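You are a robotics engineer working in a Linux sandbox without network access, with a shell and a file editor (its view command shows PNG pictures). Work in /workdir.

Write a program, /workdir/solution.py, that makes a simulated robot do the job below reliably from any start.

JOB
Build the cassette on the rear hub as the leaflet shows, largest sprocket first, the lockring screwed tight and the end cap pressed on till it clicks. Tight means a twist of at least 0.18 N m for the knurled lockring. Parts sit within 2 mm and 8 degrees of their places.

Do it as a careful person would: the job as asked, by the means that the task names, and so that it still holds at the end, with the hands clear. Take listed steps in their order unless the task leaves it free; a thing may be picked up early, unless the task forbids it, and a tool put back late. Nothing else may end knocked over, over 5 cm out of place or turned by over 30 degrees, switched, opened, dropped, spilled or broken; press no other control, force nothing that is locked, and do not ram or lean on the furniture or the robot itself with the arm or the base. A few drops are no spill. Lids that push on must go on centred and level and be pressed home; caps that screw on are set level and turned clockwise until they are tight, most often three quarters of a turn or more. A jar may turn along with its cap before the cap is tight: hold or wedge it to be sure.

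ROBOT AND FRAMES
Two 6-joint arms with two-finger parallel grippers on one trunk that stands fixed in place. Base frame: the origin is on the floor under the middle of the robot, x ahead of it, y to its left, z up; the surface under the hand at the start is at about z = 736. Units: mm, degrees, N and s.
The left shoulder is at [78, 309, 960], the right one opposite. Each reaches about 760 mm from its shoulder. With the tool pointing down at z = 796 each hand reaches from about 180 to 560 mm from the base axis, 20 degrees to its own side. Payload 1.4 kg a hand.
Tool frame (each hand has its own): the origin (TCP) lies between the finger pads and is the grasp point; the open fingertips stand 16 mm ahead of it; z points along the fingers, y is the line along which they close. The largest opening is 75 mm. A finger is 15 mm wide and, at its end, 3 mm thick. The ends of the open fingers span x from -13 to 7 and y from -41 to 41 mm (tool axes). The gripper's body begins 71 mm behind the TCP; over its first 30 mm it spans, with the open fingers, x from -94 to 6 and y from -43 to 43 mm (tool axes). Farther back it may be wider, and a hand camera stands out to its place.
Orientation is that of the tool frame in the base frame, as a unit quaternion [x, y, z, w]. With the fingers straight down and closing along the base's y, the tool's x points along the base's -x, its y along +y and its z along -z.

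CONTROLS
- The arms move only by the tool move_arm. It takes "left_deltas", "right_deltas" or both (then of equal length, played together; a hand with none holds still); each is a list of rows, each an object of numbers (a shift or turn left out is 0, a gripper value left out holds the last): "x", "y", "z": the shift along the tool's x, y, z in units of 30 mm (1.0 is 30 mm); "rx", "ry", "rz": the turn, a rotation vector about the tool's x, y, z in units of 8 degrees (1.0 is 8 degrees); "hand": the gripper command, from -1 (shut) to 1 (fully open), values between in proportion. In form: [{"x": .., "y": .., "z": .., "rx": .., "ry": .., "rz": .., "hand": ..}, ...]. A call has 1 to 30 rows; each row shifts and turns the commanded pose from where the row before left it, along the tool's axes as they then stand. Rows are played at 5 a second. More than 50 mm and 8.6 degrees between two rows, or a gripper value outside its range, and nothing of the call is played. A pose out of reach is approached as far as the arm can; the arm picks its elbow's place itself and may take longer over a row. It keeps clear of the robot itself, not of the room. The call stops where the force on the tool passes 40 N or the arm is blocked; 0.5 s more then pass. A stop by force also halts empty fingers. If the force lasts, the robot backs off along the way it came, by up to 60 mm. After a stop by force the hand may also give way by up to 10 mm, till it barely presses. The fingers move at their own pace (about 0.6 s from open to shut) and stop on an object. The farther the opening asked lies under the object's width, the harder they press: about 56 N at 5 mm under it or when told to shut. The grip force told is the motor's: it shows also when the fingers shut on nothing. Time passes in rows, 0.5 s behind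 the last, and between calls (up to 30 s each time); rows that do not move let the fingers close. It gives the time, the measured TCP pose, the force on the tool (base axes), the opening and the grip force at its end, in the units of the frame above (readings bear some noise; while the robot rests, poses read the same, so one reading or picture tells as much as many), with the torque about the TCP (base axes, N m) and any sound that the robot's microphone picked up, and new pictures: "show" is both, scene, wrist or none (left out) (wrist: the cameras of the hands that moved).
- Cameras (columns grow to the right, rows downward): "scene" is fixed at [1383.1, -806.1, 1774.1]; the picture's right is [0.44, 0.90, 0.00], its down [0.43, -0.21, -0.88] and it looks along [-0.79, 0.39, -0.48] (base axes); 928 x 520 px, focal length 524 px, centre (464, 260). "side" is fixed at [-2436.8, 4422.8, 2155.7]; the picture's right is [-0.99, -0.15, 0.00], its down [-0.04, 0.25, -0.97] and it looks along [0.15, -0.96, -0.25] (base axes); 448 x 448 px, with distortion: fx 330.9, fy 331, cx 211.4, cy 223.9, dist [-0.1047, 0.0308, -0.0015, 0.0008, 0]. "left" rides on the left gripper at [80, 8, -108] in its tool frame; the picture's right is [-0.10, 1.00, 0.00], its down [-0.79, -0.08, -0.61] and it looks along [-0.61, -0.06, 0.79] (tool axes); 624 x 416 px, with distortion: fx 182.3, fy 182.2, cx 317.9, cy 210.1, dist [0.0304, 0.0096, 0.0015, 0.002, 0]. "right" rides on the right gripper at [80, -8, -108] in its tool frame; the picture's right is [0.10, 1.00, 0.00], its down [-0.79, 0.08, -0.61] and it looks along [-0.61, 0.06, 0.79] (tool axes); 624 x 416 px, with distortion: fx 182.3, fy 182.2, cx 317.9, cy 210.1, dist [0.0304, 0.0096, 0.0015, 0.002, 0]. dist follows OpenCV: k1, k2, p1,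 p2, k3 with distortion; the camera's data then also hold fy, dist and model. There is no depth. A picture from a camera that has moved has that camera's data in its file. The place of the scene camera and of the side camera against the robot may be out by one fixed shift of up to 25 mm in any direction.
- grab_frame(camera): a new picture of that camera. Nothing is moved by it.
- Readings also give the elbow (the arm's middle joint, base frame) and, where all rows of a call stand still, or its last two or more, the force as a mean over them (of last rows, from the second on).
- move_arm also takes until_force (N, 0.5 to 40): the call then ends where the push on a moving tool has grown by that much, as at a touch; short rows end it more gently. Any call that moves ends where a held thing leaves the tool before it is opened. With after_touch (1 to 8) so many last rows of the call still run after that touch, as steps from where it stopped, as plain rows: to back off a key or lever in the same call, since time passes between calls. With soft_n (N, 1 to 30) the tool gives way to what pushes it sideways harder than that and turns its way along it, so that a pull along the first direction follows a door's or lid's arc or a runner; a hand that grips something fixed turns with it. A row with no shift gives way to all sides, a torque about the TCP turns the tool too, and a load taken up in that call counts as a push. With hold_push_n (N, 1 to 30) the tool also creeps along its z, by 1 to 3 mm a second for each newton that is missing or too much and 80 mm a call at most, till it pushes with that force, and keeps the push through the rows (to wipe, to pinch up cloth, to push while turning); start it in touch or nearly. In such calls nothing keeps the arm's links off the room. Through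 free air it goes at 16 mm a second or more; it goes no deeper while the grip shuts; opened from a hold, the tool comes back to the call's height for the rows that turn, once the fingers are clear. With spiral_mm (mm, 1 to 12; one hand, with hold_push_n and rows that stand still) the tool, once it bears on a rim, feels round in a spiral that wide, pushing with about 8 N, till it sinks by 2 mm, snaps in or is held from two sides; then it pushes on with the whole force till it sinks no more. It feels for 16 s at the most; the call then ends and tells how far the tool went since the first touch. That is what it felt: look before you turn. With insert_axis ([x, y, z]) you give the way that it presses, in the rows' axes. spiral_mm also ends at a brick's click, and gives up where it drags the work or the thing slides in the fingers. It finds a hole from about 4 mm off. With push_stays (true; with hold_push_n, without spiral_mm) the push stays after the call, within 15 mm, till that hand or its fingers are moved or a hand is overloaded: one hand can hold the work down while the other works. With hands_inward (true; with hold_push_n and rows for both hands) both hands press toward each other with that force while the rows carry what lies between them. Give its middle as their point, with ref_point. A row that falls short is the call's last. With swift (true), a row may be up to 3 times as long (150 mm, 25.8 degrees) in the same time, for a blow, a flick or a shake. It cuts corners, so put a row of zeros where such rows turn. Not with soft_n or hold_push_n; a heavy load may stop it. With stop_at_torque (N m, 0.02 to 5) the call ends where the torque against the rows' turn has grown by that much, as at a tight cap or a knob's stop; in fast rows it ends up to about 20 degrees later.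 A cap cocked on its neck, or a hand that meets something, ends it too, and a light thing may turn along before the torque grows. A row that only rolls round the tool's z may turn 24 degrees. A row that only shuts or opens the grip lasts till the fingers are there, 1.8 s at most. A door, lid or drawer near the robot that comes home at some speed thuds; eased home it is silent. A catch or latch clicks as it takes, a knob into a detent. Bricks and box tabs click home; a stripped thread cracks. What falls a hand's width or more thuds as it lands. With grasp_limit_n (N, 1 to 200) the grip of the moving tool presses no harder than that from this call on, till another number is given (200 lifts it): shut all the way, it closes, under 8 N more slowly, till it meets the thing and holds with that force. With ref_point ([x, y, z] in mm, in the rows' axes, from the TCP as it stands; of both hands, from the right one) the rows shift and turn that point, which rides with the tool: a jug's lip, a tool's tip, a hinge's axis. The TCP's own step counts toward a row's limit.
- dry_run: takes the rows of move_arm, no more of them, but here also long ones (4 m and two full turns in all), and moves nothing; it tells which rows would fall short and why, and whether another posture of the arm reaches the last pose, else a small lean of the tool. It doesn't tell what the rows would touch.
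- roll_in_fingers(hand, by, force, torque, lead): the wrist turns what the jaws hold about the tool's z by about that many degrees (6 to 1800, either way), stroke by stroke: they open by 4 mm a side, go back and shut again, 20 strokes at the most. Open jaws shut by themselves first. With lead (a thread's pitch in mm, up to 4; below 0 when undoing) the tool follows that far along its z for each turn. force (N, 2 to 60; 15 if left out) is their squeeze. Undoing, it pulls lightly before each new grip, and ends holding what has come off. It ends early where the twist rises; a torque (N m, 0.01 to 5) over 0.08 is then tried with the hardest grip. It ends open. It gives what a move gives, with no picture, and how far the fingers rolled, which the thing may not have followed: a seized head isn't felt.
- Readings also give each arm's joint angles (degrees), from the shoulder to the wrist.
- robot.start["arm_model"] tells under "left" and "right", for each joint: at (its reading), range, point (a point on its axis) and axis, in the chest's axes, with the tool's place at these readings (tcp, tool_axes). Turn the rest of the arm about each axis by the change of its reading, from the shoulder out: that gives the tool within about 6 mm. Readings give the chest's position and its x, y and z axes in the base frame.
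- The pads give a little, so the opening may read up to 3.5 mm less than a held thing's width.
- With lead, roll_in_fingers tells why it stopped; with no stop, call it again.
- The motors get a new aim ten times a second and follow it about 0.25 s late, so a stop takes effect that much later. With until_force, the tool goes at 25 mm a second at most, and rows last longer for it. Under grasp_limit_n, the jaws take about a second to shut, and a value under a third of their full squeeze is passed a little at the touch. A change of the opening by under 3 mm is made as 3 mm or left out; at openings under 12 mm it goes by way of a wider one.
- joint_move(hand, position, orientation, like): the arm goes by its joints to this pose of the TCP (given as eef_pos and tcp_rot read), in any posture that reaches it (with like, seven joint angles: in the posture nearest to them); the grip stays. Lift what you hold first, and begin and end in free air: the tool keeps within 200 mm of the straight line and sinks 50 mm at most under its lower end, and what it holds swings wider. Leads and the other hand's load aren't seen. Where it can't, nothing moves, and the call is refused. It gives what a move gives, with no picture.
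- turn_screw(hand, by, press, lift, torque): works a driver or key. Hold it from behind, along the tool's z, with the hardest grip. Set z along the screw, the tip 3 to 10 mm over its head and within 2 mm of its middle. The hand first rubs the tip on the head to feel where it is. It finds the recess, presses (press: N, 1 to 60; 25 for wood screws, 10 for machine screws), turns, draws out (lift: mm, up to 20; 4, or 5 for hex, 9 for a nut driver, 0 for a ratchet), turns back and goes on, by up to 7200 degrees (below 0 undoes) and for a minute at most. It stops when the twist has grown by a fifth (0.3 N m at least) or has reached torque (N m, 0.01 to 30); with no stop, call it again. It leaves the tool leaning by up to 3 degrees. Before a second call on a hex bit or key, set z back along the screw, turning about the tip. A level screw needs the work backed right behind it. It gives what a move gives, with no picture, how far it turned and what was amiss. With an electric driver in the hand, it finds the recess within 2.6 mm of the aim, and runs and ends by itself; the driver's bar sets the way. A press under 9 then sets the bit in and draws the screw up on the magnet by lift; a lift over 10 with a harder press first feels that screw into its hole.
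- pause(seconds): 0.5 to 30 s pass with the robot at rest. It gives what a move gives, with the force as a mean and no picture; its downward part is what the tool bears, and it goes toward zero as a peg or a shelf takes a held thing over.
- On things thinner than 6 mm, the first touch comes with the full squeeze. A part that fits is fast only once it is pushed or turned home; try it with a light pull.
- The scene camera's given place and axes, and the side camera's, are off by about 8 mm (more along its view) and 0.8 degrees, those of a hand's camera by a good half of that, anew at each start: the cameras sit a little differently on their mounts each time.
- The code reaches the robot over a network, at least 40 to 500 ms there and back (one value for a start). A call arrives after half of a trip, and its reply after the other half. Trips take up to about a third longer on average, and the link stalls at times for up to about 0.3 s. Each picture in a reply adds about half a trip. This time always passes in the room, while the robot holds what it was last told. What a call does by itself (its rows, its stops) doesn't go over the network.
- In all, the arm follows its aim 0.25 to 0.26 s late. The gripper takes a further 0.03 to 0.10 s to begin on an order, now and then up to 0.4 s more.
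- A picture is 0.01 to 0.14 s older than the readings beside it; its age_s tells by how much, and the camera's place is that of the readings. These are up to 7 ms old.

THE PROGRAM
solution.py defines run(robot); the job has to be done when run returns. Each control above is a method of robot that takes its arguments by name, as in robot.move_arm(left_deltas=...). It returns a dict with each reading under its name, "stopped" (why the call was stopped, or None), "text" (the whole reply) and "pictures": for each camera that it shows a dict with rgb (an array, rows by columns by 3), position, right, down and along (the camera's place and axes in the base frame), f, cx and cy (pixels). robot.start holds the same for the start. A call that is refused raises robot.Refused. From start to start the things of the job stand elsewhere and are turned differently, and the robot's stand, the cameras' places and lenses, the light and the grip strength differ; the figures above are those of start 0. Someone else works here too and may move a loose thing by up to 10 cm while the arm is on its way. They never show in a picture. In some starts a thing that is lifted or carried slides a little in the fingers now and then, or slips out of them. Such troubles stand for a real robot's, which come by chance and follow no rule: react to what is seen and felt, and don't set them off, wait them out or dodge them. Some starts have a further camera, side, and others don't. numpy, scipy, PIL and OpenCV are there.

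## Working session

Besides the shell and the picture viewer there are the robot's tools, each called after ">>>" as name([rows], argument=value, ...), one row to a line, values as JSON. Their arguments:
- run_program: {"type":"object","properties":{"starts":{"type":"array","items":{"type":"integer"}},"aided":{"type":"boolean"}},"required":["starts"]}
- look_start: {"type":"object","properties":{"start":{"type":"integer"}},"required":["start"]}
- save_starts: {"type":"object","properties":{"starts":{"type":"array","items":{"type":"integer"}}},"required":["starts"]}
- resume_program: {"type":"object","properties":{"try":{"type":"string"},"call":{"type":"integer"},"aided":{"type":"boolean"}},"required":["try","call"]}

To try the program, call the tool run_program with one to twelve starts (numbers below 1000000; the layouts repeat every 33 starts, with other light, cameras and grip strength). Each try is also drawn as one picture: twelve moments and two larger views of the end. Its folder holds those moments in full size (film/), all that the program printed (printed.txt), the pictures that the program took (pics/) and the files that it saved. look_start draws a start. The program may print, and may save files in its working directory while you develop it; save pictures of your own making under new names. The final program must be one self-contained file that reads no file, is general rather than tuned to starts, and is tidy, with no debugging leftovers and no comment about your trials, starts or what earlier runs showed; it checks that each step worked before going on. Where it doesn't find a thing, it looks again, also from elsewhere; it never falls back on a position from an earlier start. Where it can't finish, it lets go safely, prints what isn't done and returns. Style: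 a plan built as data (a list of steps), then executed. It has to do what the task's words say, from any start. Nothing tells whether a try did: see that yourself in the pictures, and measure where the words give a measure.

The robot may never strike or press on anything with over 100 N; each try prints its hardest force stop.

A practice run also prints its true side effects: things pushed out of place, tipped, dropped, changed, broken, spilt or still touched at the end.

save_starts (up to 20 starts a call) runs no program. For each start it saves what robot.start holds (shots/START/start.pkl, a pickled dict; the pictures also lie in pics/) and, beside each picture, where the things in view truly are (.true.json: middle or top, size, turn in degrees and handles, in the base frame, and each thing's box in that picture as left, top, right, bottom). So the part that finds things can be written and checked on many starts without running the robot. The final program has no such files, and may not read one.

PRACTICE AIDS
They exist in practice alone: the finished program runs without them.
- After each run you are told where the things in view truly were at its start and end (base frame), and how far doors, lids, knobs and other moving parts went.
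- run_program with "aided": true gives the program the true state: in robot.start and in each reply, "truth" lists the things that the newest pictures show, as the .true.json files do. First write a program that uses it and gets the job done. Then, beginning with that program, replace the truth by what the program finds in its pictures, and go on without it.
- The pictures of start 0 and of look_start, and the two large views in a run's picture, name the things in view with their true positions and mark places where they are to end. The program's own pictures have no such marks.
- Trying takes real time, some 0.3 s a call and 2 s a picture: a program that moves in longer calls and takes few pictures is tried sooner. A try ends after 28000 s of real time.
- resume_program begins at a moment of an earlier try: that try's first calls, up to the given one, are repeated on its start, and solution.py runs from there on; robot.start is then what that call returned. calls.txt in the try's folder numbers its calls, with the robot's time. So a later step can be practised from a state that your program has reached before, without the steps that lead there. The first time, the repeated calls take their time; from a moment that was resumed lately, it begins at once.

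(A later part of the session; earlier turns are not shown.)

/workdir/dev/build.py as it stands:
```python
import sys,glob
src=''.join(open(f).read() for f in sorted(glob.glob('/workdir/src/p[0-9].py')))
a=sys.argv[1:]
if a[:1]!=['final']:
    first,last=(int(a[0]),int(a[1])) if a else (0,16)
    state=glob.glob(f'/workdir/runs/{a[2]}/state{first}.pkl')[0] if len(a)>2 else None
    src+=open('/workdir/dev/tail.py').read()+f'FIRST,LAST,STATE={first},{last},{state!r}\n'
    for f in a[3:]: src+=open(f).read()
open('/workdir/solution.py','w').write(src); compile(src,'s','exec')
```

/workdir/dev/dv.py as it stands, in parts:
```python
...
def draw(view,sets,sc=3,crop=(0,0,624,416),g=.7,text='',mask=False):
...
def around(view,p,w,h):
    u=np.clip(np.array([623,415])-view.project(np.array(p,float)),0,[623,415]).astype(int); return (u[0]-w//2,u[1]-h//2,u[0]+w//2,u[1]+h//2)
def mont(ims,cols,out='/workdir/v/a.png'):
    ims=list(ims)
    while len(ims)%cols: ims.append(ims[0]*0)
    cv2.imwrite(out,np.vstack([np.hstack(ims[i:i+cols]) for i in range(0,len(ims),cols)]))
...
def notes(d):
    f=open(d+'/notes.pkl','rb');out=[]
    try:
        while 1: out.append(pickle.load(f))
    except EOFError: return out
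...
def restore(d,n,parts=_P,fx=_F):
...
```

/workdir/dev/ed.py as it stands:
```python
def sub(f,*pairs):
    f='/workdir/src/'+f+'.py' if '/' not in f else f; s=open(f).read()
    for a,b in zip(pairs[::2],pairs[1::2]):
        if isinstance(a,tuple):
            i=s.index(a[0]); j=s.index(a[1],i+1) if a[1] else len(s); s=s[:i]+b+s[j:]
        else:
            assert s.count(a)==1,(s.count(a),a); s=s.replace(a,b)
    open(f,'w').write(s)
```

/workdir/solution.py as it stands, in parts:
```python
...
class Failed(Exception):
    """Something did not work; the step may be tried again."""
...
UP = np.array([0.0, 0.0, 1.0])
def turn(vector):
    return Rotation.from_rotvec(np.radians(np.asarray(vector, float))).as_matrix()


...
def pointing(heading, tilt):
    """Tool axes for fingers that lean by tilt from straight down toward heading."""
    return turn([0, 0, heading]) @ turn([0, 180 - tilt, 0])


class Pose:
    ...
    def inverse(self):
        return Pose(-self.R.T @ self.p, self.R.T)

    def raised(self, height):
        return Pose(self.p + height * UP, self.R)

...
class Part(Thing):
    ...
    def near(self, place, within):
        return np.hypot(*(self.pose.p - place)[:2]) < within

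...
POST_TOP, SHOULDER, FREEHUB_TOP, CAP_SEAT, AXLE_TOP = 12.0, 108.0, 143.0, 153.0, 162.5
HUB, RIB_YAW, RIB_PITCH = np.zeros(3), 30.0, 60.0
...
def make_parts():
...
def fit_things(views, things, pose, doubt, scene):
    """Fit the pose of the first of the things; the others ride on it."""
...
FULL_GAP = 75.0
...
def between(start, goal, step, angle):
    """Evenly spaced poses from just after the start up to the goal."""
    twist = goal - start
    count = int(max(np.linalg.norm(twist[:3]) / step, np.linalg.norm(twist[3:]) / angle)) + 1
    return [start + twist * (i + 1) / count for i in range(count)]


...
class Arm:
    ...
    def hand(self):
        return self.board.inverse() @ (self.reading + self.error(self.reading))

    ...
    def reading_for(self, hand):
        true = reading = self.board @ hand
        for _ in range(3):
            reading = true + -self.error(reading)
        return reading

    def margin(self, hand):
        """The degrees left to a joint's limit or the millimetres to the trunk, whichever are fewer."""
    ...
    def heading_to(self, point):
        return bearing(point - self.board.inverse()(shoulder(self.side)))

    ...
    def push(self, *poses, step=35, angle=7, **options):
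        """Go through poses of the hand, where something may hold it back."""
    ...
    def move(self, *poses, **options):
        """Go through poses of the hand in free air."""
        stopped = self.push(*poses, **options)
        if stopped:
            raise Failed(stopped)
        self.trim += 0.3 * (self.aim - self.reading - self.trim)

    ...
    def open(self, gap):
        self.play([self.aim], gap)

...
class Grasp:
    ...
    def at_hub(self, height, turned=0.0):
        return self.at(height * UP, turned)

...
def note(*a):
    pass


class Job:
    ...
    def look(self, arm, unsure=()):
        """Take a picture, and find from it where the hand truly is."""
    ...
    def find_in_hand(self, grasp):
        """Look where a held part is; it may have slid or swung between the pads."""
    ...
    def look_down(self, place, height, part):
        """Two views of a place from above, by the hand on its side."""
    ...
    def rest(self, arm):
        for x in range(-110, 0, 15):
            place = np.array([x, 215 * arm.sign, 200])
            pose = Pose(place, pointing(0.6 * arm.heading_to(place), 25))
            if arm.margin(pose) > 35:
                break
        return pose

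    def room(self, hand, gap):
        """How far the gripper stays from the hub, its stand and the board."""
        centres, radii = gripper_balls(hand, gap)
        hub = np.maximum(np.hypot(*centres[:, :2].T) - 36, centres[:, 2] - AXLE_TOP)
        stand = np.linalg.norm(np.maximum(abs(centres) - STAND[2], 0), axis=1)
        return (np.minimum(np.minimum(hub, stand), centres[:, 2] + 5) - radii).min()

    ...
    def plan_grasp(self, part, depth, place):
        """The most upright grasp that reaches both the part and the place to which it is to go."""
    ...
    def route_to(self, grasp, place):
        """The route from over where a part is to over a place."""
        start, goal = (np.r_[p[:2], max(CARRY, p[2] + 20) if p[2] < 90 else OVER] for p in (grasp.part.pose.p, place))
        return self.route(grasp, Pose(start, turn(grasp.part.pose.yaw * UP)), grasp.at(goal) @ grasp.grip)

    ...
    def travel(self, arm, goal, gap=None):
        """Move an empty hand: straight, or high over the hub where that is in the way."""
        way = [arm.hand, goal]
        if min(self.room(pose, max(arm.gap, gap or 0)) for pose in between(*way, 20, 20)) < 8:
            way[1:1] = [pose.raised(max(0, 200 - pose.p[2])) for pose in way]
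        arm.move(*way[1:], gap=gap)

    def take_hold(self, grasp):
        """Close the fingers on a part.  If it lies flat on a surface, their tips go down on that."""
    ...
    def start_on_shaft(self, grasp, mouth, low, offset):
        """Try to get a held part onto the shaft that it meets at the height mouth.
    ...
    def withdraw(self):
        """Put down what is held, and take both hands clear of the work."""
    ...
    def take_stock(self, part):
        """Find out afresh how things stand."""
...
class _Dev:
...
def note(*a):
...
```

```bash
cd /workdir/dev; export OMP_NUM_THREADS=1; cp -r ../src ../src_v3; python - <<'E'
from ed import sub
sub('p4','''                self.aim = self.reading + self.trim
                return f"the {self.side} arm does not reach"
''','''                wanted, self.aim = self.aim, self.reading + self.trim
                if np.linalg.norm(wanted.p - self.aim.p) > 15:
                    return f"the {self.side} arm does not reach"
''')
sub('p5',('        expected, (x, y, z) = arm.hand @ grasp.taken','        note("held"'),'''        taken, (x, y, z) = arm.hand @ grasp.taken, arm.hand.R.T
        modes = np.c_[np.r_[x, 0, 0, 0], np.r_[z, 0, 0, 0], bool(part.teeth) * np.r_[0, 0, 0, UP],
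                      part.flat * np.r_[np.cross(UP, np.radians(y)) * part.height / 2, y]]
        play = 0.4 if part.teeth else 0.12
        firm, swung, slid = (play, play, 1, 0), (play / 2, play / 2, 1, 6), (3.5, 3.5, 2, 6)
        cases = [(taken, firm, 0), (taken, swung, 0.02), (taken, slid, 0.06), (part.pose, swung, 0.025)]
        fits = [fit_things(views, [part], pose, modes * sizes, self.scene) for pose, sizes, _ in cases]
        best = np.argmax([found.support - surprise - 0.007 * np.linalg.norm(found.pose.p - taken.p)
                          for found, (_, _, surprise) in zip(fits, cases)])
        part.pose = fits[best].pose
''',
('    def look_down(','    def fit_stray'),'''    def look_down(self, place, distance, part):
        """Two views of a place, by the hand on its side, with the fingers pointing at it."""
        arm, views = self.arms[int(place[1] < 0)], []
        for aside in (-25, 25):
            poses = (Pose(place, pointing(arm.heading_to(place) + share * aside, tilt)) @ Pose((short, 0, -distance - more))
                     for more, short, share, tilt in itertools.product((0, 40, 80, 140), (0, 40, 80), (1, 0.5), range(-5, 46, 5)))
            usable = (pose for pose in poses if arm.margin(pose) > 15 and self.room(pose, FULL_GAP) > 15)
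            self.travel(arm, next(usable, self.rest(arm)), FULL_GAP)
            views.append(self.look(arm, [part]))
        self.travel(arm, self.rest(arm))
        return views

''',
('            middle = grasp.at_hub(low - 1)','            # A hand that'),'''            middle = grasp.at_hub(low - 1) + (wanted + nudge)
            arm.push(*[middle + twist for twist in wiggle], middle, step=1.5)
            self.find_in_hand(grasp)
            note("entry", attempt, part.pose.p, part.pose.lean, low)
            highest = grasp.height + 17 * np.sin(np.radians(part.pose.lean))
            if highest < max(mouth - 1.8, low + 1) and part.near(HUB, 2 + abs(offset)):
                return True
''',
('        if not any(self.start_on_shaft','    def let_go'),'''        for offset in (0, 0, -1, 1, -2):
            if self.start_on_shaft(grasp, mouth, low, offset):
                goal = grasp.arm.hand.raised(release - grasp.height)
                if release == low or not grasp.arm.push(goal, step=4, until_force=15) or grasp.height < low - 5:
                    return
        raise Failed(f"the {grasp.part.name} does not go on")

''')
E
grep -h "^entry" -B1 ../runs/026*/log.txt | grep -v '^--' | paste - - | awk '$2=="thin"||$2=="thick"' | sed 's/.*) \([0-9] \[[^]]*\]\).*entry \([0-9]\).*] /\2 \1 /' | awk '{gsub(/[][]/,"");l=sqrt($6*$6+$7*$7); if(l>2.5||$1>0) printf "a%s h%s z%.1f lean%.0f top%.1f low%.1f | ",$1,$2,$5,l,$5+17*sin(l/57.3),$8}'
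cat > x_drop.py <<'E'

_NM={'thick':'thick spacer','seven':'sprocket 17','sixte':'sprocket 16','fifte':'sprocket 15','fourt':'sprocket 14','thirt':'sprocket 13','twelv':'sprocket 12','eleve':'sprocket 11','knurl':'lockring','axle ':'end cap'}
def _frame(job):
    T=[t for t in job.robot.start['truth'] if t['name'][:5] in _NM];P=make_parts()
    a=np.array([P[_NM[t['name'][:5]]].post for t in T]);b=np.array([t['centre'] for t in T]);ac=a-a.mean(0);bc=b-b.mean(0)
    R=turn([0,0,np.degrees(np.arctan2((ac[:,0]*bc[:,1]-ac[:,1]*bc[:,0]).sum(),(ac*bc)[:,:2].sum()))]);o=b.mean(0)-R@a.mean(0)
    o[2]=np.mean([t['centre'][2]-12.9 for t in T if 'sprocket' in t['name']]);return Pose(o,R)
def _where(job,part,taken=()):
    F=_frame(job).inverse();T=[]
    for cam in ('left','right','scene'):
        T+=job.robot.r.grab_frame(camera=cam)['truth'];_Dev.calls+=1
        c=[t for t in T if _NM.get(t['name'][:5],'thin')==('thin' if part.name[:4]=='thin' else part.name)]
        if part.name[:4]=='thin':
            oth=[o.pose.p for o in job.parts.values() if o is not part and o.name[:4]=='thin']
            c=[t for t in c if min(np.linalg.norm(F(t['centre'])-1.5*UP-p) for p in oth)>3.3]
        if c: return F(c[0]['centre'])-part.height/2*UP,c[0]['tilt'],c[0]['yaw']-_frame(job).yaw
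    return None,None,None
E
cat > x_data.py <<'E'

def _run(robot):
    job=Job(robot);job.take_stock(job.parts['thick spacer']);rs=np.random.default_rng(int(abs(robot.start['left_ft_force'][0])*100+robot.start['right_eef_pos'][0]*10))
    names=[f'sprocket {k}' for k in rs.choice(range(11,18),3,replace=False)]+[f'thin spacer {k}' if k else 'thick spacer' for k in rs.choice(7,3,replace=False)]
    names=[names[i] for i in(0,3,1,4,2,5)]+['lockring','end cap']
    for n in names:
        part=job.parts[n]
        try:
            g=job.plan_grasp(part,7 if part.flat else 4,FREEHUB_TOP*UP);arm=g.arm;route=job.route_to(g,FREEHUB_TOP*UP);job.take_hold(g);arm.move(arm.hand.raised(10))
            path=[arm.aim]
            for pose in route: path+=between(path[-1],arm.reading_for(pose)+arm.trim,30,7)
            k=rs.integers(1,len(path)+1)
            if k==len(path):
                arm.move(*route,step=30);job.find_in_hand(g);arm.move(g.at_hub(150 if part.flat else 172));arm.open(g.width+14)
            else:
                rows=[]
                for pose in path[1:k+3]:
                    tw=(arm.aim.inverse()@pose-Pose())/[30,30,30,8,8,8];rows.append(dict(zip(("x","y","z","rx","ry","rz"),tw.tolist())));arm.aim=pose
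                rows[min(k,len(rows)-1)]['hand']=1
                job.reply=robot.move_arm(**{arm.side+'_deltas':rows})
            job.withdraw();last=part.pose;p,tilt,yaw=_where(job,part)
            note('drop',part,k,len(path),last.p,p,tilt,yaw)
            if p is None: part.pose=Pose((0,0,-500));continue
            vs=job.look_down(last.p*[1,1,0],150,part);note('far',part,vs,last.p,p,tilt,yaw)
            if abs(p[1])<420 and -200<p[0]<180 and p[2]>-30:
                vs=job.look_down(p,70,part);note('near',part,vs,last.p,p,tilt,yaw)
            part.pose=Pose(p,turn(yaw*UP))
        except Failed as e:
            note('!!',e);job.take_stock(part)
E
python build.py 0 16; cat x_drop.py x_data.py >> ../solution.py
```

```text
a0 h1 z141.3 lean4 top142.5 low139.0 | a1 h1 z137.2 lean4 top138.2 low139.0 | a0 h1 z136.2 lean4 top137.4 low139.0 | a0 h1 z140.1 lean3 top141.1 low140.5 | a1 h0 z142.1 lean0 top142.2 low141.5 | a2 h0 z142.0 lean0 top142.1 low141.5 | a0 h1 z140.6 lean10 top143.5 low139.0 | a1 h0 z141.3 lean0 top141.4 low140.1 | a2 h0 z139.9 lean0 top140.0 low140.1 | a1 h0 z143.3 lean1 top143.5 low140.8 | a2 h1 z143.8 lean1 top144.1 low140.8 | a1 h0 z142.6 lean0 top142.6 low140.8 | a2 h0 z140.9 lean0 top141.0 low140.8 | a1 h2 z141.2 lean2 top141.8 low139.0 | a2 h0 z134.3 lean1 top134.5 low139.0 | a1 h0 z140.3 lean0 top140.3 low140.4 | a1 h2 z143.3 lean7 top145.5 low140.8 | a2 h0 z140.9 lean1 top141.1 low140.8 | a0 h1 z141.7 lean3 top142.5 low139.0 | a1 h2 z140.4 lean7 top142.4 low139.0 | a1 h0 z140.7 lean0 top140.8 low139.0 | a1 h1 z141.5 lean4 top142.7 low139.0 | a2 h0 z141.4 lean2 top142.0 low139.0 | a0 h0 z138.1 lean3 top138.9 low139.0 | a1 h0 z138.5 lean0 top138.6 low139.0 | 
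```

```bash
cd /workdir/dev; sed -i 's/max(mouth - 1.8, low + 1)/max(mouth - 1.8, low + 0.8)/' ../src/p5.py; python build.py 0 16; cat x_drop.py x_data.py >> ../solution.py
```

```text
(no output)
```

>>> run_program(starts=[0,7,13,18,23,39,48,57,89,21], aided=true)

```text
start 0: the program ran to its end; ended at 321 s after 245 calls; force stops 0; side effects: none; picture: runs/027_start0/film.png
truly, at the start (base frame, mm): thick spacer middle [479.0, -200.0, 762.0], turned -94.0 degrees; seventeen tooth sprocket middle [614.0, 277.0, 761.0], turned -63.0 degrees; thin spacer middle [389.0, -114.0, 761.0], turned -94.0 degrees; sixteen tooth sprocket middle [422.0, 290.0, 761.0], turned -86.0 degrees; thin spacer middle [384.0, -194.0, 761.0], turned -94.0 degrees; fifteen tooth sprocket middle [512.0, 193.0, 761.0], turned -109.0 degrees; thin spacer middle [378.0, -274.0, 761.0], turned -94.0 degrees; fourteen tooth sprocket middle [410.0, 110.0, 761.0], turned -132.0 degrees; thin spacer middle [473.0, -280.0, 761.0], turned -94.0 degrees; thirteen tooth sprocket middle [601.0, 97.0, 761.0], turned -155.0 degrees; thin spacer middle [568.0, -287.0, 761.0], turned -94.0 degrees; twelve tooth sprocket middle [518.0, 283.0, 761.0], turned -178.0 degrees; thin spacer middle [574.0, -207.0, 761.0], turned -94.0 degrees; eleven tooth sprocket middle [416.0, 200.0, 761.0], turned 159.0 degrees; knurled lockring middle [484.0, -121.0, 762.0], turned -4.0 degrees; axle end cap middle [579.0, -127.0, 762.0], turned -4.0 degrees
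truly, at the end (base frame, mm): thick spacer middle [479.0, -200.0, 762.0], turned -94.0 degrees; seventeen tooth sprocket middle [546.0, 102.0, 750.0], turned -97.0 degrees; thin spacer middle [389.0, -114.0, 761.0], turned -94.0 degrees; sixteen tooth sprocket middle [422.0, 290.0, 761.0], turned -86.0 degrees; thin spacer middle [384.0, -194.0, 761.0], turned -94.0 degrees; fifteen tooth sprocket middle [512.0, 193.0, 761.0], turned -109.0 degrees; thin spacer middle [412.0, -99.0, 758.0], turned -66.0 degrees; fourteen tooth sprocket middle [410.0, 110.0, 761.0], turned -132.0 degrees; thin spacer middle [438.0, -159.0, 749.0], turned -66.0 degrees; thirteen tooth sprocket middle [517.0, 105.0, 749.0], turned -154.0 degrees; thin spacer middle [568.0, -287.0, 761.0], turned -94.0 degrees; twelve tooth sprocket middle [518.0, 283.0, 761.0], turned -178.0 degrees; thin spacer middle [534.0, -122.0, 749.0], turned -79.0 degrees; eleven tooth sprocket middle [442.0, 3.0, 759.0], turned -3.0 degrees; knurled lockring middle [510.0, -87.0, 754.0], turned -49.0 degrees; axle end cap middle [406.0, -60.0, 754.0], turned 16.0 degrees

start 7: the program ran to its end; ended at 312 s after 230 calls; force stops 0; side effects: none; picture: runs/027_start7/film.png
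truly, at the start (base frame, mm): thick spacer middle [406.0, -121.0, 771.0], turned -87.0 degrees; seventeen tooth sprocket middle [485.0, 368.0, 769.0], turned -56.0 degrees; thin spacer middle [308.0, -46.0, 770.0], turned -87.0 degrees; sixteen tooth sprocket middle [294.0, 359.0, 769.0], turned -79.0 degrees; thin spacer middle [311.0, -126.0, 770.0], turned -87.0 degrees; fifteen tooth sprocket middle [394.0, 273.0, 769.0], turned -102.0 degrees; thin spacer middle [315.0, -206.0, 770.0], turned -87.0 degrees; fourteen tooth sprocket middle [302.0, 179.0, 769.0], turned -125.0 degrees; thin spacer middle [410.0, -201.0, 770.0], turned -87.0 degrees; thirteen tooth sprocket middle [494.0, 188.0, 769.0], turned -148.0 degrees; thin spacer middle [505.0, -197.0, 770.0], turned -87.0 degrees; twelve tooth sprocket middle [390.0, 363.0, 769.0], turned -171.0 degrees; thin spacer middle [501.0, -117.0, 770.0], turned -87.0 degrees; eleven tooth sprocket middle [298.0, 269.0, 769.0], turned 166.0 degrees; knurled lockring middle [403.0, -41.0, 771.0], turned 3.0 degrees; axle end cap middle [497.0, -37.0, 771.0], turned 3.0 degrees
truly, at the end (base frame, mm): thick spacer middle [406.0, -121.0, 771.0], turned -87.0 degrees; seventeen tooth sprocket middle [442.0, 188.0, 766.0], turned -87.0 degrees; thin spacer middle [315.0, 5.0, 758.0], turned -85.0 degrees; sixteen tooth sprocket middle [407.0, 74.0, 865.0], turned -148.0 degrees; thin spacer middle [314.0, 78.0, 758.0], turned 126.0 degrees; fifteen tooth sprocket middle [394.0, 273.0, 769.0], turned -102.0 degrees; thin spacer middle [315.0, -206.0, 770.0], turned -87.0 degrees; fourteen tooth sprocket middle [302.0, 179.0, 769.0], turned -125.0 degrees; thin spacer middle [449.0, -178.0, 758.0], turned -75.0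 degrees; thirteen tooth sprocket middle [494.0, 188.0, 769.0], turned -148.0 degrees; thin spacer middle [505.0, -197.0, 770.0], turned -87.0 degrees; twelve tooth sprocket middle [390.0, 364.0, 769.0], turned -172.0 degrees; thin spacer middle [501.0, -117.0, 770.0], turned -87.0 degrees; eleven tooth sprocket middle [298.0, 269.0, 769.0], turned 166.0 degrees; knurled lockring middle [427.0, -5.0, 772.0], turned -64.0 degrees; axle end cap middle [526.0, -7.0, 763.0], turned -102.0 degrees

start 13: the program ran to its end; ended at 291 s after 240 calls; force stops 0; side effects: none; picture: runs/027_start13/film.png
truly, at the start (base frame, mm): thick spacer middle [477.0, -301.0, 767.0], turned -95.0 degrees; seventeen tooth sprocket middle [621.0, 174.0, 766.0], turned -64.0 degrees; thin spacer middle [390.0, -213.0, 766.0], turned -95.0 degrees; sixteen tooth sprocket middle [430.0, 190.0, 766.0], turned -87.0 degrees; thin spacer middle [383.0, -292.0, 766.0], turned -95.0 degrees; fifteen tooth sprocket middle [518.0, 92.0, 766.0], turned -110.0 degrees; thin spacer middle [376.0, -372.0, 766.0], turned -95.0 degrees; fourteen tooth sprocket middle [414.0, 11.0, 766.0], turned -133.0 degrees; thin spacer middle [470.0, -380.0, 766.0], turned -95.0 degrees; thirteen tooth sprocket middle [605.0, -6.0, 766.0], turned -156.0 degrees; thin spacer middle [565.0, -389.0, 766.0], turned -95.0 degrees; twelve tooth sprocket middle [525.0, 182.0, 766.0], turned -179.0 degrees; thin spacer middle [572.0, -309.0, 766.0], turned -95.0 degrees; eleven tooth sprocket middle [422.0, 101.0, 766.0], turned 158.0 degrees; knurled lockring middle [484.0, -221.0, 767.0], turned -5.0 degrees; axle end cap middle [579.0, -229.0, 767.0], turned -5.0 degrees
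truly, at the end (base frame, mm): thick spacer middle [477.0, -301.0, 767.0], turned -95.0 degrees; seventeen tooth sprocket middle [621.0, 174.0, 766.0], turned -64.0 degrees; thin spacer middle [390.0, -213.0, 766.0], turned -95.0 degrees; sixteen tooth sprocket middle [512.0, -29.0, 766.0], turned 87.0 degrees; thin spacer middle [441.0, -141.0, 764.0], turned -15.0 degrees; fifteen tooth sprocket middle [518.0, 92.0, 766.0], turned -110.0 degrees; thin spacer middle [376.0, -372.0, 766.0], turned -95.0 degrees; fourteen tooth sprocket middle [414.0, 11.0, 766.0], turned -133.0 degrees; thin spacer middle [470.0, -380.0, 766.0], turned -95.0 degrees; thirteen tooth sprocket middle [592.0, 10.0, 763.0], turned -156.0 degrees; thin spacer middle [536.0, -222.0, 754.0], turned -66.0 degrees; twelve tooth sprocket middle [525.0, 182.0, 766.0], turned -179.0 degrees; thin spacer middle [389.0, -69.0, 754.0], turned -67.0 degrees; eleven tooth sprocket middle [431.0, -33.0, 761.0], turned 152.0 degrees; knurled lockring middle [435.0, -257.0, 759.0], turned 2.0 degrees; axle end cap middle [441.0, -210.0, 759.0], turned 13.0 degrees

start 18: the program ran to its end; ended at 282 s after 236 calls; force stops 0; side effects: none; picture: runs/027_start18/film.png
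truly, at the start (base frame, mm): thick spacer middle [459.0, -163.0, 776.0], turned -96.0 degrees; seventeen tooth sprocket middle [611.0, 309.0, 775.0], turned -65.0 degrees; thin spacer middle [373.0, -74.0, 775.0], turned -96.0 degrees; sixteen tooth sprocket middle [420.0, 329.0, 775.0], turned -88.0 degrees; thin spacer middle [364.0, -153.0, 775.0], turned -96.0 degrees; fifteen tooth sprocket middle [506.0, 229.0, 775.0], turned -111.0 degrees; thin spacer middle [356.0, -233.0, 775.0], turned -96.0 degrees; fourteen tooth sprocket middle [401.0, 149.0, 775.0], turned -134.0 degrees; thin spacer middle [451.0, -243.0, 775.0], turned -96.0 degrees; thirteen tooth sprocket middle [592.0, 130.0, 775.0], turned -157.0 degrees; thin spacer middle [545.0, -253.0, 775.0], turned -96.0 degrees; twelve tooth sprocket middle [515.0, 319.0, 775.0], turned -180.0 degrees; thin spacer middle [553.0, -173.0, 775.0], turned -96.0 degrees; eleven tooth sprocket middle [410.0, 239.0, 775.0], turned 157.0 degrees; knurled lockring middle [467.0, -84.0, 776.0], turned -6.0 degrees; axle end cap middle [562.0, -94.0, 776.0], turned -6.0 degrees
truly, at the end (base frame, mm): thick spacer middle [459.0, -163.0, 776.0], turned -96.0 degrees; seventeen tooth sprocket middle [533.0, 137.0, 763.0], turned -93.0 degrees; thin spacer middle [420.0, 37.0, 763.0], turned -176.0 degrees; sixteen tooth sprocket middle [420.0, 329.0, 775.0], turned -88.0 degrees; thin spacer middle [515.0, -84.0, 763.0], turned -82.0 degrees; fifteen tooth sprocket middle [506.0, 229.0, 775.0], turned -111.0 degrees; thin spacer middle [356.0, -233.0, 775.0], turned -96.0 degrees; fourteen tooth sprocket middle [401.0, 149.0, 775.0], turned -134.0 degrees; thin spacer middle [422.0, -104.0, 763.0], turned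 -66.0 degrees; thirteen tooth sprocket middle [496.0, 140.0, 764.0], turned -155.0 degrees; thin spacer middle [545.0, -253.0, 775.0], turned -96.0 degrees; twelve tooth sprocket middle [515.0, 319.0, 775.0], turned -180.0 degrees; thin spacer middle [553.0, -173.0, 775.0], turned -96.0 degrees; eleven tooth sprocket middle [450.0, 190.0, 763.0], turned 151.0 degrees; knurled lockring middle [469.0, -71.0, 774.0], turned -3.0 degrees; axle end cap middle [595.0, -66.0, 768.0], turned -107.0 degrees

start 23: the program ran to its end; ended at 318 s after 240 calls; force stops 0; side effects: cassette cap on the floor; picture: runs/027_start23/film.png
truly, at the start (base frame, mm): thick spacer middle [413.0, -123.0, 768.0], turned -86.0 degrees; seventeen tooth sprocket middle [483.0, 368.0, 766.0], turned -55.0 degrees; thin spacer middle [313.0, -49.0, 767.0], turned -86.0 degrees; sixteen tooth sprocket middle [291.0, 355.0, 766.0], turned -78.0 degrees; thin spacer middle [318.0, -129.0, 767.0], turned -86.0 degrees; fifteen tooth sprocket middle [393.0, 272.0, 766.0], turned -101.0 degrees; thin spacer middle [323.0, -209.0, 767.0], turned -86.0 degrees; fourteen tooth sprocket middle [303.0, 176.0, 766.0], turned -124.0 degrees; thin spacer middle [418.0, -203.0, 767.0], turned -86.0 degrees; thirteen tooth sprocket middle [494.0, 188.0, 766.0], turned -147.0 degrees; thin spacer middle [513.0, -196.0, 767.0], turned -86.0 degrees; twelve tooth sprocket middle [387.0, 361.0, 766.0], turned -170.0 degrees; thin spacer middle [508.0, -117.0, 767.0], turned -86.0 degrees; eleven tooth sprocket middle [297.0, 265.0, 766.0], turned 167.0 degrees; knurled lockring middle [408.0, -43.0, 768.0], turned 4.0 degrees; axle end cap middle [502.0, -37.0, 768.0],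 turned 4.0 degrees
truly, at the end (base frame, mm): thick spacer middle [413.0, -123.0, 768.0], turned -86.0 degrees; seventeen tooth sprocket middle [410.0, 72.0, 862.0], turned -87.0 degrees; thin spacer middle [313.0, -49.0, 767.0], turned -86.0 degrees; sixteen tooth sprocket middle [291.0, 355.0, 766.0], turned -78.0 degrees; thin spacer middle [348.0, -71.0, 755.0], turned -82.0 degrees; fifteen tooth sprocket middle [401.0, 160.0, 765.0], turned -148.0 degrees; thin spacer middle [323.0, -209.0, 767.0], turned -86.0 degrees; fourteen tooth sprocket middle [303.0, 176.0, 766.0], turned -124.0 degrees; thin spacer middle [461.0, -109.0, 755.0], turned -62.0 degrees; thirteen tooth sprocket middle [495.0, 188.0, 766.0], turned -147.0 degrees; thin spacer middle [513.0, -196.0, 767.0], turned -86.0 degrees; twelve tooth sprocket middle [468.0, 265.0, 754.0], turned 166.0 degrees; thin spacer middle [457.0, -34.0, 755.0], turned -63.0 degrees; eleven tooth sprocket middle [297.0, 265.0, 766.0], turned 167.0 degrees; knurled lockring middle [393.0, -38.0, 766.0], turned 16.0 degrees; freehub stand middle [410.0, 72.0, 835.0], turned -86.0 degrees

start 39: the program ran to its end; ended at 297 s after 230 calls; force stops 0; side effects: none; picture: runs/027_start39/film.png
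truly, at the start (base frame, mm): thick spacer middle [382.0, -51.0, 758.0], turned -84.0 degrees; seventeen tooth sprocket middle [434.0, 442.0, 757.0], turned -53.0 degrees; thin spacer middle [279.0, 19.0, 758.0], turned -84.0 degrees; sixteen tooth sprocket middle [243.0, 422.0, 757.0], turned -76.0 degrees; thin spacer middle [288.0, -61.0, 758.0], turned -84.0 degrees; fifteen tooth sprocket middle [348.0, 343.0, 757.0], turned -99.0 degrees; thin spacer middle [296.0, -140.0, 758.0], turned -84.0 degrees; fourteen tooth sprocket middle [261.0, 243.0, 757.0], turned -122.0 degrees; thin spacer middle [390.0, -131.0, 758.0], turned -84.0 degrees; thirteen tooth sprocket middle [452.0, 263.0, 757.0], turned -145.0 degrees; thin spacer middle [485.0, -121.0, 758.0], turned -84.0 degrees; twelve tooth sprocket middle [338.0, 432.0, 757.0], turned -168.0 degrees; thin spacer middle [477.0, -41.0, 758.0], turned -84.0 degrees; eleven tooth sprocket middle [252.0, 333.0, 757.0], turned 169.0 degrees; knurled lockring middle [374.0, 29.0, 759.0], turned 6.0 degrees; axle end cap middle [468.0, 38.0, 759.0], turned 6.0 degrees
truly, at the end (base frame, mm): thick spacer middle [427.0, 21.0, 746.0], turned -69.0 degrees; seventeen tooth sprocket middle [434.0, 442.0, 757.0], turned -53.0 degrees; thin spacer middle [282.0, 71.0, 746.0], turned -95.0 degrees; sixteen tooth sprocket middle [427.0, 192.0, 758.0], turned -143.0 degrees; thin spacer middle [372.0, 144.0, 885.0], turned -86.0 degrees; fifteen tooth sprocket middle [348.0, 343.0, 757.0], turned -99.0 degrees; thin spacer middle [296.0, -140.0, 758.0], turned -84.0 degrees; fourteen tooth sprocket middle [261.0, 243.0, 757.0], turned -122.0 degrees; thin spacer middle [390.0, -131.0, 758.0], turned -84.0 degrees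; thirteen tooth sprocket middle [399.0, 255.0, 745.0], turned -145.0 degrees; thin spacer middle [485.0, -121.0, 758.0], turned -84.0 degrees; twelve tooth sprocket middle [444.0, 299.0, 752.0], turned 168.0 degrees; thin spacer middle [477.0, -41.0, 758.0], turned -84.0 degrees; eleven tooth sprocket middle [252.0, 333.0, 757.0], turned 169.0 degrees; knurled lockring middle [394.0, 72.0, 762.0], turned -53.0 degrees; axle end cap middle [446.0, 82.0, 751.0], turned 105.0 degrees

start 48: the program ran to its end; ended at 300 s after 233 calls; force stops 0; side effects: none; picture: runs/027_start48/film.png
truly, at the start (base frame, mm): thick spacer middle [506.0, -68.0, 773.0], turned -84.0 degrees; seventeen tooth sprocket middle [557.0, 424.0, 772.0], turned -53.0 degrees; thin spacer middle [403.0, 1.0, 773.0], turned -84.0 degrees; sixteen tooth sprocket middle [366.0, 405.0, 772.0], turned -76.0 degrees; thin spacer middle [411.0, -78.0, 773.0], turned -84.0 degrees; fifteen tooth sprocket middle [471.0, 325.0, 772.0], turned -99.0 degrees; thin spacer middle [420.0, -158.0, 773.0], turned -84.0 degrees; fourteen tooth sprocket middle [385.0, 226.0, 772.0], turned -122.0 degrees; thin spacer middle [514.0, -148.0, 773.0], turned -84.0 degrees; thirteen tooth sprocket middle [576.0, 245.0, 772.0], turned -145.0 degrees; thin spacer middle [609.0, -138.0, 773.0], turned -84.0 degrees; twelve tooth sprocket middle [462.0, 415.0, 772.0], turned -168.0 degrees; thin spacer middle [600.0, -59.0, 773.0], turned -84.0 degrees; eleven tooth sprocket middle [376.0, 315.0, 772.0], turned 169.0 degrees; knurled lockring middle [498.0, 11.0, 773.0], turned 6.0 degrees; axle end cap middle [592.0, 21.0, 774.0], turned 6.0 degrees
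truly, at the end (base frame, mm): thick spacer middle [506.0, -68.0, 773.0], turned -84.0 degrees; seventeen tooth sprocket middle [477.0, 298.0, 770.0], turned -84.0 degrees; thin spacer middle [403.0, 1.0, 773.0], turned -84.0 degrees; sixteen tooth sprocket middle [366.0, 405.0, 772.0], turned -76.0 degrees; thin spacer middle [411.0, -78.0, 773.0], turned -84.0 degrees; fifteen tooth sprocket middle [374.0, 135.0, 760.0], turned -143.0 degrees; thin spacer middle [496.0, 126.0, 899.0], turned -65.0 degrees; fourteen tooth sprocket middle [385.0, 226.0, 772.0], turned -122.0 degrees; thin spacer middle [509.0, 28.0, 767.0], turned -60.0 degrees; thirteen tooth sprocket middle [576.0, 245.0, 772.0], turned -145.0 degrees; thin spacer middle [587.0, -140.0, 769.0], turned -82.0 degrees; twelve tooth sprocket middle [518.0, 251.0, 760.0], turned 156.0 degrees; thin spacer middle [600.0, -59.0, 773.0], turned -84.0 degrees; eleven tooth sprocket middle [376.0, 315.0, 772.0], turned 169.0 degrees; knurled lockring middle [452.0, 14.0, 765.0], turned 15.0 degrees; axle end cap middle [454.0, 51.0, 770.0], turned -29.0 degrees

start 57: the program ran to its end; ended at 389 s after 239 calls; force stops 0; side effects: none; picture: runs/027_start57/film.png
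truly, at the start (base frame, mm): thick spacer middle [499.0, -177.0, 767.0], turned -95.0 degrees; seventeen tooth sprocket middle [641.0, 298.0, 766.0], turned -64.0 degrees; thin spacer middle [411.0, -89.0, 767.0], turned -95.0 degrees; sixteen tooth sprocket middle [449.0, 314.0, 766.0], turned -87.0 degrees; thin spacer middle [405.0, -169.0, 767.0], turned -95.0 degrees; fifteen tooth sprocket middle [538.0, 217.0, 766.0], turned -110.0 degrees; thin spacer middle [398.0, -249.0, 767.0], turned -95.0 degrees; fourteen tooth sprocket middle [435.0, 135.0, 766.0], turned -133.0 degrees; thin spacer middle [493.0, -256.0, 767.0], turned -95.0 degrees; thirteen tooth sprocket middle [626.0, 119.0, 766.0], turned -156.0 degrees; thin spacer middle [588.0, -264.0, 767.0], turned -95.0 degrees; twelve tooth sprocket middle [545.0, 306.0, 766.0], turned -179.0 degrees; thin spacer middle [594.0, -184.0, 767.0], turned -95.0 degrees; eleven tooth sprocket middle [442.0, 224.0, 766.0], turned 158.0 degrees; knurled lockring middle [506.0, -97.0, 768.0], turned -5.0 degrees; axle end cap middle [601.0, -105.0, 768.0], turned -5.0 degrees
truly, at the end (base frame, mm): thick spacer middle [556.0, -97.0, 755.0], turned -76.0 degrees; seventeen tooth sprocket middle [507.0, 140.0, 754.0], turned -88.0 degrees; thin spacer middle [424.0, -36.0, 755.0], turned -95.0 degrees; sixteen tooth sprocket middle [406.0, 50.0, 754.0], turned -95.0 degrees; thin spacer middle [405.0, -169.0, 767.0], turned -95.0 degrees; fifteen tooth sprocket middle [538.0, 217.0, 766.0], turned -110.0 degrees; thin spacer middle [398.0, -249.0, 767.0], turned -95.0 degrees; fourteen tooth sprocket middle [419.0, 132.0, 764.0], turned -155.0 degrees; thin spacer middle [456.0, -173.0, 755.0], turned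 -79.0 degrees; thirteen tooth sprocket middle [626.0, 119.0, 766.0], turned -156.0 degrees; thin spacer middle [588.0, -264.0, 767.0], turned -95.0 degrees; twelve tooth sprocket middle [545.0, 306.0, 766.0], turned -179.0 degrees; thin spacer middle [594.0, -184.0, 767.0], turned -95.0 degrees; eleven tooth sprocket middle [442.0, 224.0, 766.0], turned 158.0 degrees; knurled lockring middle [450.0, -113.0, 760.0], turned 19.0 degrees; axle end cap middle [451.0, -70.0, 760.0], turned -84.0 degrees

start 89: the program ran to its end; ended at 326 s after 249 calls; force stops 0; side effects: none; picture: runs/027_start89/film.png
truly, at the start (base frame, mm): thick spacer middle [519.0, -216.0, 775.0], turned -86.0 degrees; seventeen tooth sprocket middle [589.0, 275.0, 774.0], turned -55.0 degrees; thin spacer middle [419.0, -142.0, 775.0], turned -86.0 degrees; sixteen tooth sprocket middle [397.0, 262.0, 774.0], turned -78.0 degrees; thin spacer middle [424.0, -222.0, 775.0], turned -86.0 degrees; fifteen tooth sprocket middle [499.0, 178.0, 774.0], turned -101.0 degrees; thin spacer middle [430.0, -302.0, 775.0], turned -86.0 degrees; fourteen tooth sprocket middle [409.0, 82.0, 774.0], turned -124.0 degrees; thin spacer middle [524.0, -296.0, 775.0], turned -86.0 degrees; thirteen tooth sprocket middle [601.0, 95.0, 774.0], turned -147.0 degrees; twelve tooth sprocket middle [493.0, 268.0, 774.0], turned -170.0 degrees; thin spacer middle [614.0, -210.0, 775.0], turned -86.0 degrees; eleven tooth sprocket middle [403.0, 172.0, 774.0], turned 167.0 degrees; knurled lockring middle [514.0, -136.0, 776.0], turned 4.0 degrees; axle end cap middle [609.0, -130.0, 776.0], turned 4.0 degrees; freehub stand middle [516.0, -21.0, 842.0], turned -86.0 degrees
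truly, at the end (base frame, mm): thick spacer middle [567.0, -169.0, 763.0], turned -76.0 degrees; seventeen tooth sprocket middle [398.0, -13.0, 762.0], turned -87.0 degrees; thin spacer middle [419.0, -142.0, 775.0], turned -86.0 degrees; sixteen tooth sprocket middle [397.0, 262.0, 774.0], turned -78.0 degrees; thin spacer middle [512.0, -19.0, 898.0], turned -69.0 degrees; fifteen tooth sprocket middle [518.0, 78.0, 762.0], turned 156.0 degrees; thin spacer middle [427.0, -94.0, 763.0], turned -58.0 degrees; fourteen tooth sprocket middle [409.0, 82.0, 774.0], turned -124.0 degrees; thin spacer middle [524.0, -296.0, 775.0], turned -86.0 degrees; thirteen tooth sprocket middle [601.0, 95.0, 774.0], turned -147.0 degrees; thin spacer middle [619.0, -290.0, 775.0], turned -86.0 degrees; twelve tooth sprocket middle [493.0, 268.0, 774.0], turned -170.0 degrees; thin spacer middle [614.0, -210.0, 775.0], turned -86.0 degrees; eleven tooth sprocket middle [481.0, 122.0, 762.0], turned -123.0 degrees; knurled lockring middle [571.0, -118.0, 768.0], turned -97.0 degrees; axle end cap middle [523.0, -100.0, 768.0], turned 22.0 degrees

start 21: the program ran to its end; ended at 287 s after 230 calls; force stops 0; side effects: none; picture: runs/027_start21/film.png
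truly, at the start (base frame, mm): thick spacer middle [399.0, -250.0, 763.0], turned -96.0 degrees; seventeen tooth sprocket middle [549.0, 223.0, 761.0], turned -65.0 degrees; thin spacer middle [312.0, -160.0, 762.0], turned -96.0 degrees; sixteen tooth sprocket middle [358.0, 242.0, 761.0], turned -88.0 degrees; thin spacer middle [304.0, -240.0, 762.0], turned -96.0 degrees; fifteen tooth sprocket middle [445.0, 143.0, 761.0], turned -111.0 degrees; thin spacer middle [296.0, -320.0, 762.0], turned -96.0 degrees; fourteen tooth sprocket middle [340.0, 63.0, 761.0], turned -134.0 degrees; thin spacer middle [391.0, -329.0, 762.0], turned -96.0 degrees; thirteen tooth sprocket middle [531.0, 44.0, 761.0], turned -157.0 degrees; thin spacer middle [485.0, -339.0, 762.0], turned -96.0 degrees; twelve tooth sprocket middle [454.0, 232.0, 761.0], turned -180.0 degrees; thin spacer middle [493.0, -259.0, 762.0], turned -96.0 degrees; eleven tooth sprocket middle [349.0, 152.0, 761.0], turned 157.0 degrees; knurled lockring middle [407.0, -170.0, 763.0], turned -6.0 degrees; axle end cap middle [501.0, -180.0, 763.0], turned -6.0 degrees
truly, at the end (base frame, mm): thick spacer middle [399.0, -250.0, 763.0], turned -96.0 degrees; seventeen tooth sprocket middle [549.0, 223.0, 761.0], turned -65.0 degrees; thin spacer middle [312.0, -160.0, 762.0], turned -96.0 degrees; sixteen tooth sprocket middle [358.0, 242.0, 761.0], turned -88.0 degrees; thin spacer middle [442.0, -107.0, 770.0], turned -86.0 degrees; fifteen tooth sprocket middle [444.0, 144.0, 761.0], turned -111.0 degrees; thin spacer middle [300.0, -129.0, 758.0], turned -32.0 degrees; fourteen tooth sprocket middle [340.0, 63.0, 761.0], turned -134.0 degrees; thin spacer middle [447.0, -261.0, 750.0], turned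 -77.0 degrees; thirteen tooth sprocket middle [490.0, 111.0, 749.0], turned -94.0 degrees; thin spacer middle [485.0, -339.0, 762.0], turned -96.0 degrees; twelve tooth sprocket middle [418.0, 88.0, 749.0], turned 157.0 degrees; thin spacer middle [493.0, -259.0, 762.0], turned -96.0 degrees; eleven tooth sprocket middle [442.0, 20.0, 760.0], turned 155.0 degrees; knurled lockring middle [357.0, -205.0, 755.0], turned 14.0 degrees; axle end cap middle [511.0, -134.0, 755.0], turned 3.0 degrees
```

```bash
cd /workdir/dev; export OMP_NUM_THREADS=1; grep -H '^!!' ../runs/027*/log.txt | cut -c1-200; cat > sd.py <<'E'
from dv import *
import re
def cases(runs=(27,),tag='near'):
    out=[]
    for r in runs:
        for d in sorted(glob.glob('/workdir/runs/%03d*'%r)):
            for n in notes(d):
                if n['tag']==tag:
                    a=re.findall(r'\[(.*?)\]',n['text']);t=n['text'].split()
                    out.append(dict(d=d,n=n,name=n['part'],s=d.split('start')[1],last=np.array(a[0].split(),float),p=np.array(a[1].split(),float),tilt=float(t[-2]),yaw=float(t[-1])))
    return out
if __name__=='__main__':
    C=sorted(cases(),key=lambda c:c['name'][:3]);ims=[]
    for c in C:
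        vs,part,scene=restore(c['d'],c['n']);ims.append(draw(vs[0],[],1.5,around(vs[0],c['p'],84,84),text=f"{c['s']} {c['name'][-2:]} {c['tilt']:.0f} {np.hypot(*(c['p']-c['last'])[:2]):.0f}"))
    mont(ims,12)
E
python sd.py
```

```text
../runs/027_start21/log.txt:!! the right arm does not reach
```

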